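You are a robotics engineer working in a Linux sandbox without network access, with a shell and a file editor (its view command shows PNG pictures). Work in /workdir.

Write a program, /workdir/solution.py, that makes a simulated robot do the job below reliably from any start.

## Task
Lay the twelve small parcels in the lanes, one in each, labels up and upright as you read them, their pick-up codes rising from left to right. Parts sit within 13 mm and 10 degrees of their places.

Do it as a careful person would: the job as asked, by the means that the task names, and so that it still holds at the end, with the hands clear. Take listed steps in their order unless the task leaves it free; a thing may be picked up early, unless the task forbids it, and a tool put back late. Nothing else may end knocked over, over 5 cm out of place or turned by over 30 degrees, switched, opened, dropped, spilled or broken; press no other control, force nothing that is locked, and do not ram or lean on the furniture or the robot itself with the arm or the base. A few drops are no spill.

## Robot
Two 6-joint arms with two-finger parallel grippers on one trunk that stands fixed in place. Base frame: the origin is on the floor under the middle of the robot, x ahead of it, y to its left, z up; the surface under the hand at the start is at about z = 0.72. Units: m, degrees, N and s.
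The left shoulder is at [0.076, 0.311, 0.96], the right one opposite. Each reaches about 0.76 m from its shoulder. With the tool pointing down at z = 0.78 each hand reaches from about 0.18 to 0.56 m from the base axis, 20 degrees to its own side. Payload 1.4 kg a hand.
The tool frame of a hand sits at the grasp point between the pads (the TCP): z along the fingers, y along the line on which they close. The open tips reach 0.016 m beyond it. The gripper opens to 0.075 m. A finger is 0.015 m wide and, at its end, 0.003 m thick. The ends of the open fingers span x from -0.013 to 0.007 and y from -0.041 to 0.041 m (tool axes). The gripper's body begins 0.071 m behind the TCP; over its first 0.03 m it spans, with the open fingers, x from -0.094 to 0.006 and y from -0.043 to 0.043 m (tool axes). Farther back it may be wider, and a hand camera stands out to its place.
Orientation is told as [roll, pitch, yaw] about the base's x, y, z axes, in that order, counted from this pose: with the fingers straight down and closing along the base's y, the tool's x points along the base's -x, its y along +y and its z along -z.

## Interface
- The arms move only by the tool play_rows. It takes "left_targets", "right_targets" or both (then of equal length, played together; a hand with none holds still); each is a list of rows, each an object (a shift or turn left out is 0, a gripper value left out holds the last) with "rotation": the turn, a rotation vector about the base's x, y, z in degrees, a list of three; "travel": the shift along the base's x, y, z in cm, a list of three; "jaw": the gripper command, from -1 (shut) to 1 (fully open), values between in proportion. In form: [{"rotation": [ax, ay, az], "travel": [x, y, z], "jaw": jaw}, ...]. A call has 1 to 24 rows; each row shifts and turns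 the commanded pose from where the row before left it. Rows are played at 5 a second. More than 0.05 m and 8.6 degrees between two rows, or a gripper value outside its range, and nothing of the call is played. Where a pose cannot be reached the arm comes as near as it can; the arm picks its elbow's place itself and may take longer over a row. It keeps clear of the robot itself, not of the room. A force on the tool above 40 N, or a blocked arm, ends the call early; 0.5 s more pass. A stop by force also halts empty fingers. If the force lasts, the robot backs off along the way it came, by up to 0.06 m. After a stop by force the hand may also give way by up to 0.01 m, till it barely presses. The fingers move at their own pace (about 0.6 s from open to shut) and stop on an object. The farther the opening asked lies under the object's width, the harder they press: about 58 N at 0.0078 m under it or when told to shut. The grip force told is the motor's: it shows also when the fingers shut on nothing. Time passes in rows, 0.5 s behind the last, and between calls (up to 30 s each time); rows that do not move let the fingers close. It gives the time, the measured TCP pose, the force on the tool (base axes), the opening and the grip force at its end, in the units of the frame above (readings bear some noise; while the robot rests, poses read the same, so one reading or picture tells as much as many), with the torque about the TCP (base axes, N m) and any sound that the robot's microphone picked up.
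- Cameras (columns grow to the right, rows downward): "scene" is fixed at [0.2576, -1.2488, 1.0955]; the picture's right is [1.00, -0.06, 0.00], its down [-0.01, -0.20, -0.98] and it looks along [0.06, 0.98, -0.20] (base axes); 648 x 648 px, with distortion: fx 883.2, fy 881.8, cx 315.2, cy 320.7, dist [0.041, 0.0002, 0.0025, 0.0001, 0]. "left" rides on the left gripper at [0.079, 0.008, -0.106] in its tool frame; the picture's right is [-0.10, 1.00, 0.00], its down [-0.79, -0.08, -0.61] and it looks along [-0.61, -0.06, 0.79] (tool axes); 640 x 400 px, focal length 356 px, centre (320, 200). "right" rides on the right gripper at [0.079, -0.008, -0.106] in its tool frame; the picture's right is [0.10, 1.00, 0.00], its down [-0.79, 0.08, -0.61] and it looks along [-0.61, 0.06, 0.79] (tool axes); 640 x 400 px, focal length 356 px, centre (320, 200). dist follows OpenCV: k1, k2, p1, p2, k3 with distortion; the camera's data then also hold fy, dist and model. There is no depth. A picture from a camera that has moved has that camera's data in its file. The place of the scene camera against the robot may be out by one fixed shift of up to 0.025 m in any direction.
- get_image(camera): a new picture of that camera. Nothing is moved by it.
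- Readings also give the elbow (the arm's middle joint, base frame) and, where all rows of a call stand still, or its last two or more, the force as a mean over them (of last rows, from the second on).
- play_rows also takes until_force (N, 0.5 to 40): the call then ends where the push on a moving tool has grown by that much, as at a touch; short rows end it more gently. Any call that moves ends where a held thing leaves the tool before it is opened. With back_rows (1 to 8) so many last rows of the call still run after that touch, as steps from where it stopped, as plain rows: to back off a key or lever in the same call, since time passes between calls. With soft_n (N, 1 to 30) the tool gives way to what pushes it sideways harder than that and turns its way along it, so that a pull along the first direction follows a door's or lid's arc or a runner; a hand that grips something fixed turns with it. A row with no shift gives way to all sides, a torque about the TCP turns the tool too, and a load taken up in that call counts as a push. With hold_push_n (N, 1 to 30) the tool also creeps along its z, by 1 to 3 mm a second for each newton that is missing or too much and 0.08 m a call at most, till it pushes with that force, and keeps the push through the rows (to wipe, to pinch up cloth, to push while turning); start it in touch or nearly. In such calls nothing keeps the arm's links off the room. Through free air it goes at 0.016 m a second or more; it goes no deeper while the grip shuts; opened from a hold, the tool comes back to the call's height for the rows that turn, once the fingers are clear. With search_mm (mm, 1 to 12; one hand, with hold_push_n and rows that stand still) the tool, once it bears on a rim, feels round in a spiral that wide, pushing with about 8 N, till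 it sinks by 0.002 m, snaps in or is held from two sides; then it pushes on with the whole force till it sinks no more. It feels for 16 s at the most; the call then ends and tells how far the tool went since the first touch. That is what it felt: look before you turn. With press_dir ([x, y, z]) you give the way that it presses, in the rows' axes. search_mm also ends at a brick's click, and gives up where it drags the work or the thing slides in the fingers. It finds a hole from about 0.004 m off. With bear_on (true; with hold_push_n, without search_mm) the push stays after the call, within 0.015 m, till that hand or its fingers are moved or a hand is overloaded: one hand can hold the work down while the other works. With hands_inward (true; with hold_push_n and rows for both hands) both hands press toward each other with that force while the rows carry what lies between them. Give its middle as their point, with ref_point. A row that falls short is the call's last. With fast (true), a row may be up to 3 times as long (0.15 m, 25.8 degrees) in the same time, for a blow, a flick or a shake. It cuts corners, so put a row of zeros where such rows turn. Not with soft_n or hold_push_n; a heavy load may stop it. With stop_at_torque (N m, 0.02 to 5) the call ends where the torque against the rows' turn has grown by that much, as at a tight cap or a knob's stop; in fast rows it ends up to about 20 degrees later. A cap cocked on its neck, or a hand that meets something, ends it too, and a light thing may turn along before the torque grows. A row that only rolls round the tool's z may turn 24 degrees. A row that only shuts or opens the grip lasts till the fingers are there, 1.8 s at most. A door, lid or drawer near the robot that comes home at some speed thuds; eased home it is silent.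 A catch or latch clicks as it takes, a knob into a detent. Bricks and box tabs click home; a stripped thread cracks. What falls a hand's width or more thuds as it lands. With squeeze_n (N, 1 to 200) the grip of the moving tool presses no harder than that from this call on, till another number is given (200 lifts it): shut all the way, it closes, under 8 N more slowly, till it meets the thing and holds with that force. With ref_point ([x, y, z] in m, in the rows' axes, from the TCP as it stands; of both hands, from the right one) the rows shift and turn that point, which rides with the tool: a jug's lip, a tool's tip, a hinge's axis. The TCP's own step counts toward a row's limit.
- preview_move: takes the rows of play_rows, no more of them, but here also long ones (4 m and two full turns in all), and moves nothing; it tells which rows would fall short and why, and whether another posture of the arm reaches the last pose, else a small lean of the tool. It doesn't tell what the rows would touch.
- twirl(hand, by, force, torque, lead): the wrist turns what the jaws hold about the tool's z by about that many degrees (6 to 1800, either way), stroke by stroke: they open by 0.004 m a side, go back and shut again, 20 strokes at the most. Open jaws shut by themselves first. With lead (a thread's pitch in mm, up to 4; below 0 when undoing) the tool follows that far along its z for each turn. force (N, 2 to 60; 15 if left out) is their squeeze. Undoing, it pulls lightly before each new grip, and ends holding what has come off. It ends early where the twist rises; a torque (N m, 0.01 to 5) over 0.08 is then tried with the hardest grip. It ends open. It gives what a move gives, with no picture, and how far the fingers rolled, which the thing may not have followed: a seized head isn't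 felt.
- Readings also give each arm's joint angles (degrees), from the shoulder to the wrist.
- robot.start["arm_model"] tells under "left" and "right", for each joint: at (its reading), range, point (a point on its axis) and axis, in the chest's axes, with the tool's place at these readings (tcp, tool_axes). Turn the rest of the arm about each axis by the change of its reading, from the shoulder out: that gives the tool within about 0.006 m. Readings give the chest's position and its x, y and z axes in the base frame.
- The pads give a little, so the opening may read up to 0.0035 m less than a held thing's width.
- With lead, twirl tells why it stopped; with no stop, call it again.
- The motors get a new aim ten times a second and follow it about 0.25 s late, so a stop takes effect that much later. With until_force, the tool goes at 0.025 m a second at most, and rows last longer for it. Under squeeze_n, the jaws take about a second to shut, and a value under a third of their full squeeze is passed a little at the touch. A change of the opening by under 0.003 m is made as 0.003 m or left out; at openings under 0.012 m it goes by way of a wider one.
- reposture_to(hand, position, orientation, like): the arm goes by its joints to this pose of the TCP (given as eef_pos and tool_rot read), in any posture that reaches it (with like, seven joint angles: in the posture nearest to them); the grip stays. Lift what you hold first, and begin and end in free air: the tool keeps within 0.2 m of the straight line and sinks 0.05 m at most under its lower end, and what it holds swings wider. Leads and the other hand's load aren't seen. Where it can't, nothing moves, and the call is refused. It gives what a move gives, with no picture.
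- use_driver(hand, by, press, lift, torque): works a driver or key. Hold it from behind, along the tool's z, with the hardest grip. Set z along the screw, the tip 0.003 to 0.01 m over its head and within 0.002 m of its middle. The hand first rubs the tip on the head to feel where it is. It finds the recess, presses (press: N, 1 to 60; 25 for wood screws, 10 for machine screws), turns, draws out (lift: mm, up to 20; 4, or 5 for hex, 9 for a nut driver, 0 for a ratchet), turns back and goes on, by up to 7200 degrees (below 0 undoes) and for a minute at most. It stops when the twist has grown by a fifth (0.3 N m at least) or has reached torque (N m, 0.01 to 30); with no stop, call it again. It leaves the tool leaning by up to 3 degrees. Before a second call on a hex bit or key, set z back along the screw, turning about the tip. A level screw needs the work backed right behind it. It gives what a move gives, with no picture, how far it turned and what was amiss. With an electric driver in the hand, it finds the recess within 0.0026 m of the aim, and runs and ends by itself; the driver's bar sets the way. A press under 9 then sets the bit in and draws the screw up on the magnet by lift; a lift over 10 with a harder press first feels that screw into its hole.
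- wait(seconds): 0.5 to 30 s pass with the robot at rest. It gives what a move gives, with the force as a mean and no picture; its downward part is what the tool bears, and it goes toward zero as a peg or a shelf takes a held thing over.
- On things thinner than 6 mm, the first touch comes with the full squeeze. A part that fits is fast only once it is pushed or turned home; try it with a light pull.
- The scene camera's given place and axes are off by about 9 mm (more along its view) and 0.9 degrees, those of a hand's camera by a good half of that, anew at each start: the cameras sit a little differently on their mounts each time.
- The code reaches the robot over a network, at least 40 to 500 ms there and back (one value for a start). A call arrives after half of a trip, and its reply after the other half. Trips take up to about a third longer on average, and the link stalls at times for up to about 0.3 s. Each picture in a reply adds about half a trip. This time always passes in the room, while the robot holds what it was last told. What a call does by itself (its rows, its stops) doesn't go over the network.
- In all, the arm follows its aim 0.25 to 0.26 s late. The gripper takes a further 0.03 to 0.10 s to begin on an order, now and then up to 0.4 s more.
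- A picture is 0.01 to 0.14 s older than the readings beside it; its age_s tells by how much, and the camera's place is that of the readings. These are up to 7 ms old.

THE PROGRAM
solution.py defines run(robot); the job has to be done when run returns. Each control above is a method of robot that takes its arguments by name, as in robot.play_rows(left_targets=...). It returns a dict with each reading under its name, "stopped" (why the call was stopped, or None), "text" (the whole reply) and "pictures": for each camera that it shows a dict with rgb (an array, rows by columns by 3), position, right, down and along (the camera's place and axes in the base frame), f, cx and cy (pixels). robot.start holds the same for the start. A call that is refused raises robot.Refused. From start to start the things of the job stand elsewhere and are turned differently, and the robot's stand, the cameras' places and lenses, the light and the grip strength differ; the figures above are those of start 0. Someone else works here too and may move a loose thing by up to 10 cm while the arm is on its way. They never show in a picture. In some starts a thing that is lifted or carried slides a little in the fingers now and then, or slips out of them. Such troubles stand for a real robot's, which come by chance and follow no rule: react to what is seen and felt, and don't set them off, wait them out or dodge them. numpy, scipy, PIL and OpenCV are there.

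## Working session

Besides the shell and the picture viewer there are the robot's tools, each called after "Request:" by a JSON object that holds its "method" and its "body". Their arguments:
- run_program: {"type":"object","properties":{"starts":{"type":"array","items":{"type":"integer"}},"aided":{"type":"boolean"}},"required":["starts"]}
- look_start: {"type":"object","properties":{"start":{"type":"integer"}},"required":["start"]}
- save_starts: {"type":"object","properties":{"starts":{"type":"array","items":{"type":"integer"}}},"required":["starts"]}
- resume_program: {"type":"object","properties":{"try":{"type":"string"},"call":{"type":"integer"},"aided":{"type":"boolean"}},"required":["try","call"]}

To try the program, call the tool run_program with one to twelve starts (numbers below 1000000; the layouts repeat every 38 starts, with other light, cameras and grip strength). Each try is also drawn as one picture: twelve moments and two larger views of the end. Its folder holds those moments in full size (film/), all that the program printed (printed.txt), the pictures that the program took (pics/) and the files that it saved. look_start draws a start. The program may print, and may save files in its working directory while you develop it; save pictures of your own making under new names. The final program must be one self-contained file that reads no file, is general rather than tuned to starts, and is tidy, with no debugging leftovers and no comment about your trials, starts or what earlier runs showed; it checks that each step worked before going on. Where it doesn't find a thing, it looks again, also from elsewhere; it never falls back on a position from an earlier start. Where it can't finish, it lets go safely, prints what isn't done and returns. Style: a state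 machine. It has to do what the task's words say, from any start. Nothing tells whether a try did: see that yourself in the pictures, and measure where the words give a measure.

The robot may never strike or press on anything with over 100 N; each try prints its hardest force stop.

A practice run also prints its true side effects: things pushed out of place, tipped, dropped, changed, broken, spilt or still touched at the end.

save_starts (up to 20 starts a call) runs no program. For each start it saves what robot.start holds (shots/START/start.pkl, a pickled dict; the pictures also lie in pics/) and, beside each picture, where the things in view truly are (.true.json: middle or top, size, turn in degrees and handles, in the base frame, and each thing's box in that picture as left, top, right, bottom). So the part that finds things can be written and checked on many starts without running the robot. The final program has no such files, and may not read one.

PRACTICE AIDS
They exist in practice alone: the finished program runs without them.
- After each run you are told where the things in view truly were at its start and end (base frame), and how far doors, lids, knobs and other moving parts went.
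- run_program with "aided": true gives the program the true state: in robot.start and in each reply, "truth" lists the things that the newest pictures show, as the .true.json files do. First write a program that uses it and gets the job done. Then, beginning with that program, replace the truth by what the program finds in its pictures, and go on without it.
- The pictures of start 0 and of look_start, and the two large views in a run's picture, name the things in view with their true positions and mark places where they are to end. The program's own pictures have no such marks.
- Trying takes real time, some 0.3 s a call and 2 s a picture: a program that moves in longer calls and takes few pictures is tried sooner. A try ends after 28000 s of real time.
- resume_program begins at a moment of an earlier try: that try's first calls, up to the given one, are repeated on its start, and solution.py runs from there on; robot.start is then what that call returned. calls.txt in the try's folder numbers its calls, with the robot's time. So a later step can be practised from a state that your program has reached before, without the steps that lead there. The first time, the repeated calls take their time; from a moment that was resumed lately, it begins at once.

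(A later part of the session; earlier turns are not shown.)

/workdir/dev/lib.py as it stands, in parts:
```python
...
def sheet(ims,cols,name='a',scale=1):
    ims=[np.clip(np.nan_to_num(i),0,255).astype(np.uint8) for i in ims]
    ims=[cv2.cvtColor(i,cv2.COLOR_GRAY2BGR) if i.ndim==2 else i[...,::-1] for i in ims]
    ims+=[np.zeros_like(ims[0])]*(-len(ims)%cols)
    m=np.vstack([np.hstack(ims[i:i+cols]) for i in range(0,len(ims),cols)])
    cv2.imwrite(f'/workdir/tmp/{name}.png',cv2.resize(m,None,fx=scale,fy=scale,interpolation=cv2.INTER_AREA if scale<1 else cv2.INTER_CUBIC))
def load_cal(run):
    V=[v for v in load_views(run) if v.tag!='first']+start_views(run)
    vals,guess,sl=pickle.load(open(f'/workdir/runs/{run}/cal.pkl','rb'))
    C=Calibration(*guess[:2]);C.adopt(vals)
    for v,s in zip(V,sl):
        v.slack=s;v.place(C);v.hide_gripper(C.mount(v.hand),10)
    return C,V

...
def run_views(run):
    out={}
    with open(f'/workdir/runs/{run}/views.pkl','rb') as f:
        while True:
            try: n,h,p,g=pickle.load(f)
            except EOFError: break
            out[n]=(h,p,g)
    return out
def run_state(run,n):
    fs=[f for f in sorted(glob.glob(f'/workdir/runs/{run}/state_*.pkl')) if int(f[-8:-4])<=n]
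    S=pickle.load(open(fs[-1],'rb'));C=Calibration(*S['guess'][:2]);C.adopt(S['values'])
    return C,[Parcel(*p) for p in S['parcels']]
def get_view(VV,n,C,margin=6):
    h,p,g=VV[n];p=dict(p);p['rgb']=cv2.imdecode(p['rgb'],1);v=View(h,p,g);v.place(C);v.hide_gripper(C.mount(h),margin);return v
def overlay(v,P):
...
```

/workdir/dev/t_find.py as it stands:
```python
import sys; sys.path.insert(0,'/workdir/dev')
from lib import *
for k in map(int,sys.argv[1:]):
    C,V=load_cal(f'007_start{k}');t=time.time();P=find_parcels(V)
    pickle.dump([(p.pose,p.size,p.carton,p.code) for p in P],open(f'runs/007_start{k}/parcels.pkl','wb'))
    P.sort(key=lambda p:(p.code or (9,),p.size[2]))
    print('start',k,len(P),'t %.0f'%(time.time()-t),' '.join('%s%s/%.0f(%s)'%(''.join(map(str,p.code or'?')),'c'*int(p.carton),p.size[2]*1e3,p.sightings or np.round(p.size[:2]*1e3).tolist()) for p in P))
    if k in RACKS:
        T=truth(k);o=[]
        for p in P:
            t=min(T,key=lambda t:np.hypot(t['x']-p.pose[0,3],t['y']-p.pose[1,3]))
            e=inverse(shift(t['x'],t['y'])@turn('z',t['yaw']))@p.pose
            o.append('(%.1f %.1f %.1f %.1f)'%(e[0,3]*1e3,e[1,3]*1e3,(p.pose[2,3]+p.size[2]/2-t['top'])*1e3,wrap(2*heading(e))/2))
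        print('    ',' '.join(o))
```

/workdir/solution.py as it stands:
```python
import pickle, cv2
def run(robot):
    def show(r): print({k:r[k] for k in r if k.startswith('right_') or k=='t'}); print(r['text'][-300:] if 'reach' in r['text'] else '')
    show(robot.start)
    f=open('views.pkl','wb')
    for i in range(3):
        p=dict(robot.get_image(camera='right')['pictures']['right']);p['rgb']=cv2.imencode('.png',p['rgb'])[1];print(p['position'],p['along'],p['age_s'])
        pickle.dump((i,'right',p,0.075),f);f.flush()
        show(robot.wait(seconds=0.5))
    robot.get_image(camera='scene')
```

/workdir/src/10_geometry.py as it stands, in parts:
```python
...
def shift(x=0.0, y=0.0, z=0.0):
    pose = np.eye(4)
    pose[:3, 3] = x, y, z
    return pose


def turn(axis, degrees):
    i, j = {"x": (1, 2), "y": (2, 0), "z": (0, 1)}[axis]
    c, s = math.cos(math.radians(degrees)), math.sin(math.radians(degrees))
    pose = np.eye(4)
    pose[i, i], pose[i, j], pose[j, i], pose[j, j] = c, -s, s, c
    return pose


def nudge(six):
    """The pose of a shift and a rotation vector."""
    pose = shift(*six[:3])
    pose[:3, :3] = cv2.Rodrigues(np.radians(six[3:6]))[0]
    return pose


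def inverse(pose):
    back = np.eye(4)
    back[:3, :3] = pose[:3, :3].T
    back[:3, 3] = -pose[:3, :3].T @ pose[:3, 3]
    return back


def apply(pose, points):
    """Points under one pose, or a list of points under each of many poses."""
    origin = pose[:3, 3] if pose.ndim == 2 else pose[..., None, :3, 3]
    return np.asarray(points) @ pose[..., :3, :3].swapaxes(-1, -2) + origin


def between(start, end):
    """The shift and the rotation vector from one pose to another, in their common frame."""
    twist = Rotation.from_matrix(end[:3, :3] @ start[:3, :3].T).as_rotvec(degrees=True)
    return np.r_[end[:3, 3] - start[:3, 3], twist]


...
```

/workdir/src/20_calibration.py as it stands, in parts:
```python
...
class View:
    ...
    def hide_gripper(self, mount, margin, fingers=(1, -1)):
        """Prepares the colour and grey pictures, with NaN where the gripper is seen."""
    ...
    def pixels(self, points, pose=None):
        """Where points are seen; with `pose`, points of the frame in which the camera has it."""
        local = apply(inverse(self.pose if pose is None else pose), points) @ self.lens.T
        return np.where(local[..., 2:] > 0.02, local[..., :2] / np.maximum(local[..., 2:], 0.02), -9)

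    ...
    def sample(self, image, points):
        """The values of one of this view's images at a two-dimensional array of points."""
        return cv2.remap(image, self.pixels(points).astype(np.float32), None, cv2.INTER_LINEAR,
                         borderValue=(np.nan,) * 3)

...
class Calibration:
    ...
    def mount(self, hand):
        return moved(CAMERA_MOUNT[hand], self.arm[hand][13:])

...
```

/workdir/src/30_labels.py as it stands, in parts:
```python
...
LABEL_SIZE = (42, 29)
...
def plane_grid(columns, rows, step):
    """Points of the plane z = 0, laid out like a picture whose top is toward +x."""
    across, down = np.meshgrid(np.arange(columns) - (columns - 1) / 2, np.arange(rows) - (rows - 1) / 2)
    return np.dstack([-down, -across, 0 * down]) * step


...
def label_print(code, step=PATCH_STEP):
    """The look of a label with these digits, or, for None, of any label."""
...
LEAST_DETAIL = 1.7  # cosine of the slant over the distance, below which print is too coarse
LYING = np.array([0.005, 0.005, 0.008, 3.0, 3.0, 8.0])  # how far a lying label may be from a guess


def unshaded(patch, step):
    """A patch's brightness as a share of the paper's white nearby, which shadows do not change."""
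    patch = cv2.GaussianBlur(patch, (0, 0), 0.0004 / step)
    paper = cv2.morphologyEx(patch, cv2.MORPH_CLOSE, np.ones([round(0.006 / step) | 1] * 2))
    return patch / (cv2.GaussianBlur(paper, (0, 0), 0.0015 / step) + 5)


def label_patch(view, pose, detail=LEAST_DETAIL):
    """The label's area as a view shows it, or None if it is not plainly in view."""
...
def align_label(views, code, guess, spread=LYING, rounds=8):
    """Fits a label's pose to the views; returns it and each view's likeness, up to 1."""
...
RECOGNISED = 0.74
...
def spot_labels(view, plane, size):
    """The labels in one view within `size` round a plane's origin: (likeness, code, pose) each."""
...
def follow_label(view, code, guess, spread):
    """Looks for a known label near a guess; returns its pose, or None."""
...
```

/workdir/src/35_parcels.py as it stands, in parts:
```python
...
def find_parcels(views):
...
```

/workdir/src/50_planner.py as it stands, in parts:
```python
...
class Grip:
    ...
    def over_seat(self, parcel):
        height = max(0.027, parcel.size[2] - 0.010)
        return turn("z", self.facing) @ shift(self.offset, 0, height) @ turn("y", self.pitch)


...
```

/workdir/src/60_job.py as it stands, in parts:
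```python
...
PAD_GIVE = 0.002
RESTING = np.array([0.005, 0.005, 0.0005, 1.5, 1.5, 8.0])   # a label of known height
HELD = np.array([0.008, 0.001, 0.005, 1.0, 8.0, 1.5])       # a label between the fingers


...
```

```bash
cd /workdir && cat >> src/30_labels.py <<'EOF'


def held_label(view, code, guess):
    """Looks for the label of a held parcel, which may have slid or tipped between the pads."""
    grid, matches = plane_grid(LABEL_SIZE[0] + 4, LABEL_SIZE[1] + 70, 0.001), []
    for tilt, rise in itertools.product(range(-28, 29, 4), np.arange(-0.018, 0.019, 0.003)):
        plane = guess @ shift(z=rise) @ turn("y", tilt)
        strip = unshaded(np.nan_to_num(view.sample(view.grey, apply(plane, grid))), 0.001)
        scores = cv2.matchTemplate(strip, label_print(code, 0.001), cv2.TM_CCOEFF_NORMED)
        _, score, _, (column, row) = cv2.minMaxLoc(scores)
        matches.append((score, plane @ shift(0.001 * (35 - row), 0.001 * (2 - column))))
    pose, likeness = align_label([view], code, max(matches, key=lambda match: match[0])[1], HELD)
    return pose if likeness[0] > RECOGNISED else None
EOF
python - <<'EOF'
def sub(f,a,b,n=1):
    s=open(f).read();assert s.count(a)>=1,(f,a);open(f,'w').write(s.replace(a,b) if n==0 else s.replace(a,b,n))
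sub('/workdir/src/60_job.py','''RESTING = np.array([0.005, 0.005, 0.0005, 1.5, 1.5, 8.0])   # a label of known height
HELD = np.array([0.008, 0.001, 0.005, 1.0, 8.0, 1.5])       # a label between the fingers
''','')
sub('/workdir/src/30_labels.py','''LYING = np.array([0.005, 0.005, 0.008, 3.0, 3.0, 8.0])  # how far a lying label may be from a guess
''','''
# How far a label may be from a guess: lying, lying at a known height, or between the fingers.
LYING = np.array([0.005, 0.005, 0.008, 3.0, 3.0, 8.0])
RESTING = np.array([0.005, 0.005, 0.0005, 1.5, 1.5, 8.0])
HELD = np.array([0.008, 0.001, 0.005, 1.0, 8.0, 1.5])
''')
EOF
cat > dev/t_fol5.py <<'EOF'
exec(open('/workdir/dev/lib.py').read())
run='008_start24';VV=run_views(run);MM=np.array([1e3,1e3,1e3,1,1,1])
C,P=run_state(run,436);D={p.code:p for p in P};ims=[]
for n,code,grip in ((68,(7,1,0,2),Grip('right',0,-.025,-18)),(97,(7,2,0,8),Grip('right',0,-.025,-18)),(167,(7,1,0,2),Grip('right',0,0,-34)),(429,(7,0,1,2),Grip('left',0,0,-26))):
    v=get_view(VV,n,C,6);v.hide_gripper(C.mount(v.hand),0,());p=D[code]
    hand=v.pose@inverse(C.mount(v.hand));g=hand@inverse(grip.over_seat(p))@shift(z=p.size[2]/2)@p.label
    for d in ([0]*6,[.02,0,0,0,0,0],[0,0,-.008,0,0,0],[0,0,0,0,18,0],[-.01,0,.005,0,-12,0]):
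        t=time.time();pose=held_label(v,p.code,g@nudge(np.array(d)));print(n,d,pose is not None and between(np.eye(4),inverse(g)@pose)*MM,round(time.time()-t,2))
EOF
python dev/t_fol5.py; (python dev/t_find.py 0 4 15 19 20 21 > tmp/f1.txt 2>&1 &  python dev/t_find.py 22 26 28 32 33 35 > tmp/f2.txt 2>&1; wait); cat tmp/f1.txt tmp/f2.txt
```

```text
68 [0, 0, 0, 0, 0, 0] [-0.1   0.47  0.56 -0.37 -0.36  0.58] 0.17
68 [0.02, 0, 0, 0, 0, 0] [-0.1   0.47  0.56 -0.37 -0.36  0.58] 0.17
68 [0, 0, -0.008, 0, 0, 0] [-0.05  0.48  0.52 -0.37 -0.38  0.58] 0.15
68 [0, 0, 0, 0, 18, 0] [-0.03  0.48  0.5  -0.37 -0.4   0.58] 0.15
68 [-0.01, 0, 0.005, 0, -12, 0] [-0.06  0.48  0.53 -0.37 -0.37  0.58] 0.17
97 [0, 0, 0, 0, 0, 0] [-1.15  0.48  0.83 -0.29 -0.21  0.51] 0.16
97 [0.02, 0, 0, 0, 0, 0] [-1.15  0.48  0.83 -0.29 -0.21  0.51] 0.17
97 [0, 0, -0.008, 0, 0, 0] [-1.18  0.47  0.85 -0.29 -0.2   0.52] 0.15
97 [0, 0, 0, 0, 18, 0] [-1.14  0.48  0.82 -0.29 -0.22  0.51] 0.17
97 [-0.01, 0, 0.005, 0, -12, 0] [-1.13  0.48  0.82 -0.29 -0.22  0.51] 0.16
167 [0, 0, 0, 0, 0, 0] [-1.    0.37 -0.22 -0.8   0.98  0.36] 0.16
167 [0.02, 0, 0, 0, 0, 0] [-1.    0.37 -0.22 -0.8   0.98  0.36] 0.17
167 [0, 0, -0.008, 0, 0, 0] [-0.95  0.37 -0.25 -0.8   0.96  0.36] 0.16
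167 [0, 0, 0, 0, 18, 0] [-1.01  0.37 -0.22 -0.8   0.98  0.36] 0.16
167 [-0.01, 0, 0.005, 0, -12, 0] [-0.99  0.37 -0.23 -0.8   0.97  0.36] 0.17
429 [0, 0, 0, 0, 0, 0] [ 2.19  0.06  2.75 -1.28  0.4  -0.21] 0.17
429 [0.02, 0, 0, 0, 0, 0] [ 2.19  0.06  2.75 -1.28  0.4  -0.21] 0.17
429 [0, 0, -0.008, 0, 0, 0] [ 2.25  0.05  2.73 -1.28  0.38 -0.22] 0.16
429 [0, 0, 0, 0, 18, 0] [ 2.19  0.06  2.76 -1.28  0.4  -0.21] 0.17
429 [-0.01, 0, 0.005, 0, -12, 0] [ 2.22  0.06  2.74 -1.28  0.39 -0.21] 0.16
start 0 12 t 22 7012/34(5) 7021c/34(2) 7035/29(3) 7053/41(3) 7120/35(4) 7146/28(2) 7280/36(5) 7304/29(3) 7340c/34(3) 7415/40(3) ?c/31([113.0, 51.0]) ?c/43([117.0, 48.0])
start 4 12 t 21 7012/34(3) 7021c/35(4) 7035/30(2) 7053/42(2) 7120/36(5) 7146/30(2) 7280/37(2) 7304/28(3) 7340c/35(2) 7415/39(5) ?c/31([114.0, 50.0]) ?c/42([117.0, 49.0])
start 15 12 t 21 7012/33(4) 7021c/36(4) 7035/29(5) 7053/40(2) 7120/36(2) 7146/29(3) 7280/37(4) 7304/29(3) 7340c/34(4) 7415/39(8) ?c/30([113.0, 50.0]) ?c/43([117.0, 48.0])
start 19 12 t 23 7012/34(4) 7021c/35(3) 7035/29(9) 7053/41(2) 7120/37(2) 7146/30(2) 7280/37(4) 7304/28(2) 7340c/34(5) 7415/40(5) ?c/30([113.0, 50.0]) ?c/43([116.0, 48.0])
start 20 12 t 20 7012/33(6) 7021c/36(2) 7035/29(5) 7053/42(4) 7120/36(2) 7146/29(2) 7280/35(4) 7304/26(1) 7340c/35(6) 7415/39(5) ?c/30([112.0, 51.0]) ?c/43([117.0, 49.0])
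start 21 12 t 21 7012/34(4) 7021c/29(1) 7035/30(8) 7053/41(3) 7120/36(3) 7146/30(4) 7280/37(4) 7304/29(3) 7340c/35(5) 7415/39(8) ?c/30([112.0, 50.0]) ?c/44([117.0, 48.0])
start 22 11 t 22 7012/33(6) 7021c/36(2) 7035/28(6) 7120/35(3) 7146/30(4) 7280/36(4) 7304/28(2) 7340c/34(4) 7415/39(4) ?c/30([112.0, 51.0]) ?c/42([117.0, 48.0])
start 26 12 t 22 7012/33(5) 7021c/36(2) 7035/29(5) 7053/40(4) 7120/36(2) 7146/30(4) 7280/37(3) 7304/26(1) 7340c/34(3) 7415/39(6) ?c/31([113.0, 50.0]) ?c/42([117.0, 48.0])
     (-1.0 0.6 0.2 0.3) (0.1 -0.1 0.1 -0.0) (0.5 -1.7 0.3 0.3) (0.8 -0.2 -1.9 0.6) (-0.1 -1.3 0.1 -0.0) (-0.0 0.1 -1.5 -0.2) (-0.3 -1.0 -2.0 0.6) (1.1 -1.1 -3.4 -0.1) (0.5 0.2 -0.3 0.3) (-0.1 0.6 1.5 0.2) (1.0 -0.8 1.0 0.1) (0.5 0.4 0.3 0.2)
start 28 12 t 23 7012/33(4) 7021c/35(4) 7035/29(6) 7053/40(1) 7120/36(2) 7146/30(3) 7280/38(3) 7304/28(3) 7340c/35(5) 7415/39(9) ?c/30([113.0, 49.0]) ?c/44([117.0, 48.0])
     (-0.4 0.0 0.3 -0.3) (0.6 0.5 -0.6 -0.2) (-0.1 -1.4 0.0 -0.4) (-1.6 -0.7 -2.3 -0.2) (-1.6 0.4 0.1 -0.0) (-0.1 0.3 -1.5 -0.5) (-0.5 0.2 -1.4 0.0) (-0.7 -0.3 -0.6 0.1) (0.4 -0.1 0.7 0.5) (0.4 -0.1 1.0 0.3) (0.7 -0.3 0.5 0.0) (0.6 0.6 2.2 -0.2)
start 32 12 t 22 7012/34(3) 7021c/36(3) 7035/29(5) 7053/40(2) 7120/32(1) 7146/31(3) 7280/37(4) 7304/28(3) 7340c/35(6) 7415/40(5) ?c/31([112.0, 50.0]) ?c/43([117.0, 48.0])
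start 33 12 t 18 7012/32(4) 7021c/30(1) 7035/29(4) 7053/39(2) 7120/35(3) 7146/30(4) 7280/36(3) 7304/29(2) 7340c/34(3) 7415/39(3) ?c/30([111.0, 50.0]) ?c/44([117.0, 48.0])
start 35 12 t 22 7012/34(5) 7021c/30(1) 7035/29(11) 7053/41(4) 7120/36(2) 7146/29(3) 7280/37(3) 7304/28(4) 7340c/34(4) 7415/40(5) ?c/30([113.0, 51.0]) ?c/44([117.0, 48.0])
     (-0.2 -0.1 0.5 0.2) (-0.1 5.0 -6.0 -0.2) (0.1 -1.0 -0.0 0.0) (0.5 -0.3 -0.6 0.3) (-1.0 0.5 0.4 0.6) (0.1 0.4 -1.7 -0.4) (-0.6 0.8 -1.8 0.1) (-0.8 -0.3 -0.9 -0.0) (0.6 -0.1 0.0 -0.3) (0.0 0.5 1.6 0.2) (-0.1 -0.1 0.4 -0.5) (1.2 0.0 2.1 0.0)
```

```bash
cd /workdir && cat > dev/t_x.py <<'EOF'
exec(open('/workdir/dev/lib.py').read())
C,V=load_cal('007_start22');P=find_parcels(V)
G=plane_grid(1200,480,.001)+[-.088,0,.04]
import warnings;warnings.simplefilter('ignore')
im=np.nanmedian([v.sample(v.colour,G) for v in V],axis=0)
for p in P: print(p.code,p.pose[:3,3]*1e3)
sheet([im*1.3],1)
EOF
python dev/t_x.py
```

```text
(7, 0, 1, 2) [-187.36 -216.03   16.3 ]
(7, 0, 2, 1) [   0.11 -179.74   30.24]
(7, 3, 4, 0) [-180.15 -302.28   16.98]
(7, 1, 2, 0) [-187.04  423.33   17.36]
(7, 2, 8, 0) [-175.01  283.82   18.07]
(7, 1, 4, 6) [ -0.48 324.04  26.97]
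(7, 0, 3, 5) [-179.13  112.54   14.14]
(7, 4, 1, 5) [-203.93   11.82   19.62]
(7, 3, 0, 4) [-0.36 35.62 25.91]
None [-191.87  186.43   15.01]
None [-208.67 -109.95   21.08]
```

View /workdir/tmp/a.png

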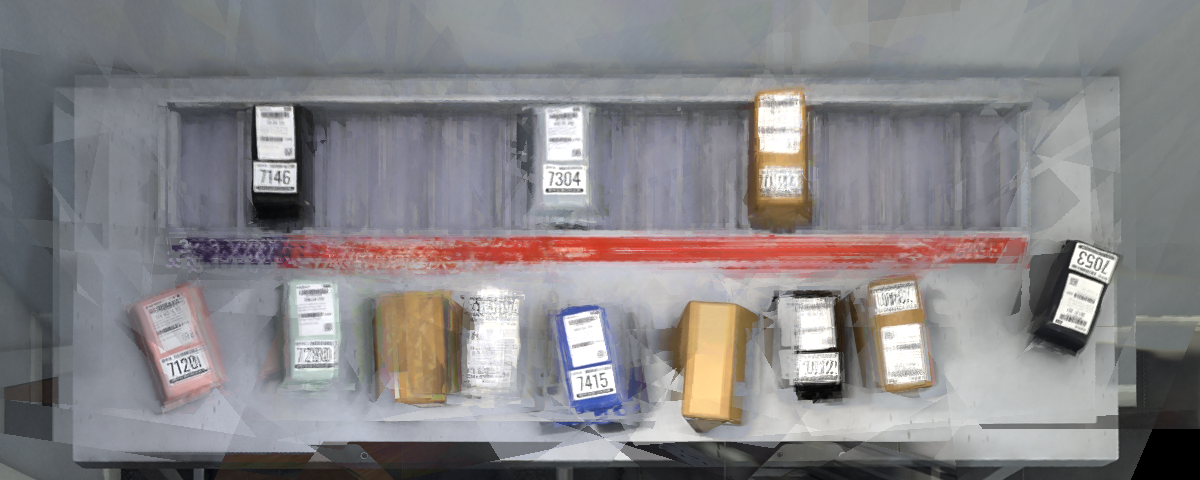

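```bash
cd /workdir && cat > dev/t_x.py <<'EOF'
exec(open('/workdir/dev/lib.py').read())
C,V=load_cal('007_start22');g=shift(-.108,-.493,.04)@turn('z',165);ims=[]
for i,v in enumerate(V):
    px=v.pixels(g[:3,3]);eye=apply(inverse(g),v.eye)
    if 0<px[0]<640 and 0<px[1]<400:
        pose=follow_label(v,(7,0,5,3),g,LYING)
        print(i,v.hand,px,'detail',eye[2]/(eye@eye),label_patch(v,g,1) is not None,pose is not None and align_label([v],(7,0,5,3),pose)[1],[(l,c) for l,c,p in spot_labels(v,shift(-0.088, 0, 0.041), (0.44, 1.14))]);ims.append(overlay(v,[]))
sheet(ims,2)
EOF
python dev/t_x.py; grep -n "STATIONS" -A6 runs/007_start22/solution.py | head -20
```

```text
1 right [104.92 225.7 ] detail 1.21808644297104 False False [(np.float64(0.9007711410522461), (7, 0, 1, 2))]
9 right [  5.92 256.69] detail 1.1123342141872397 False False [(np.float64(0.9478951096534729), (7, 0, 1, 2)), (np.float64(0.9488100409507751), (7, 3, 4, 0)), (np.float64(0.9072356820106506), (7, 3, 0, 4))]
13 right [17.95 71.5 ] detail 2.162275977265792 False False [(np.float64(0.9504222273826599), (7, 0, 1, 2))]
16 left [214.56 347.4 ] detail 0.35503582459366145 False False [(np.float64(0.9197671413421631), (7, 4, 1, 5))]
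17 right [241.   196.51] detail 2.5181816701774165 False False [(np.float64(0.9402226209640503), (7, 0, 1, 2)), (np.float64(0.9404801726341248), (7, 3, 4, 0))]
19 right [203.72 213.62] detail 1.6860815403750593 True False []
23 right [ 71.54 174.84] detail 1.660132492276452 True False [(np.float64(0.939473569393158), (7, 0, 1, 2)), (np.float64(0.9347414970397949), (7, 3, 4, 0))]
```

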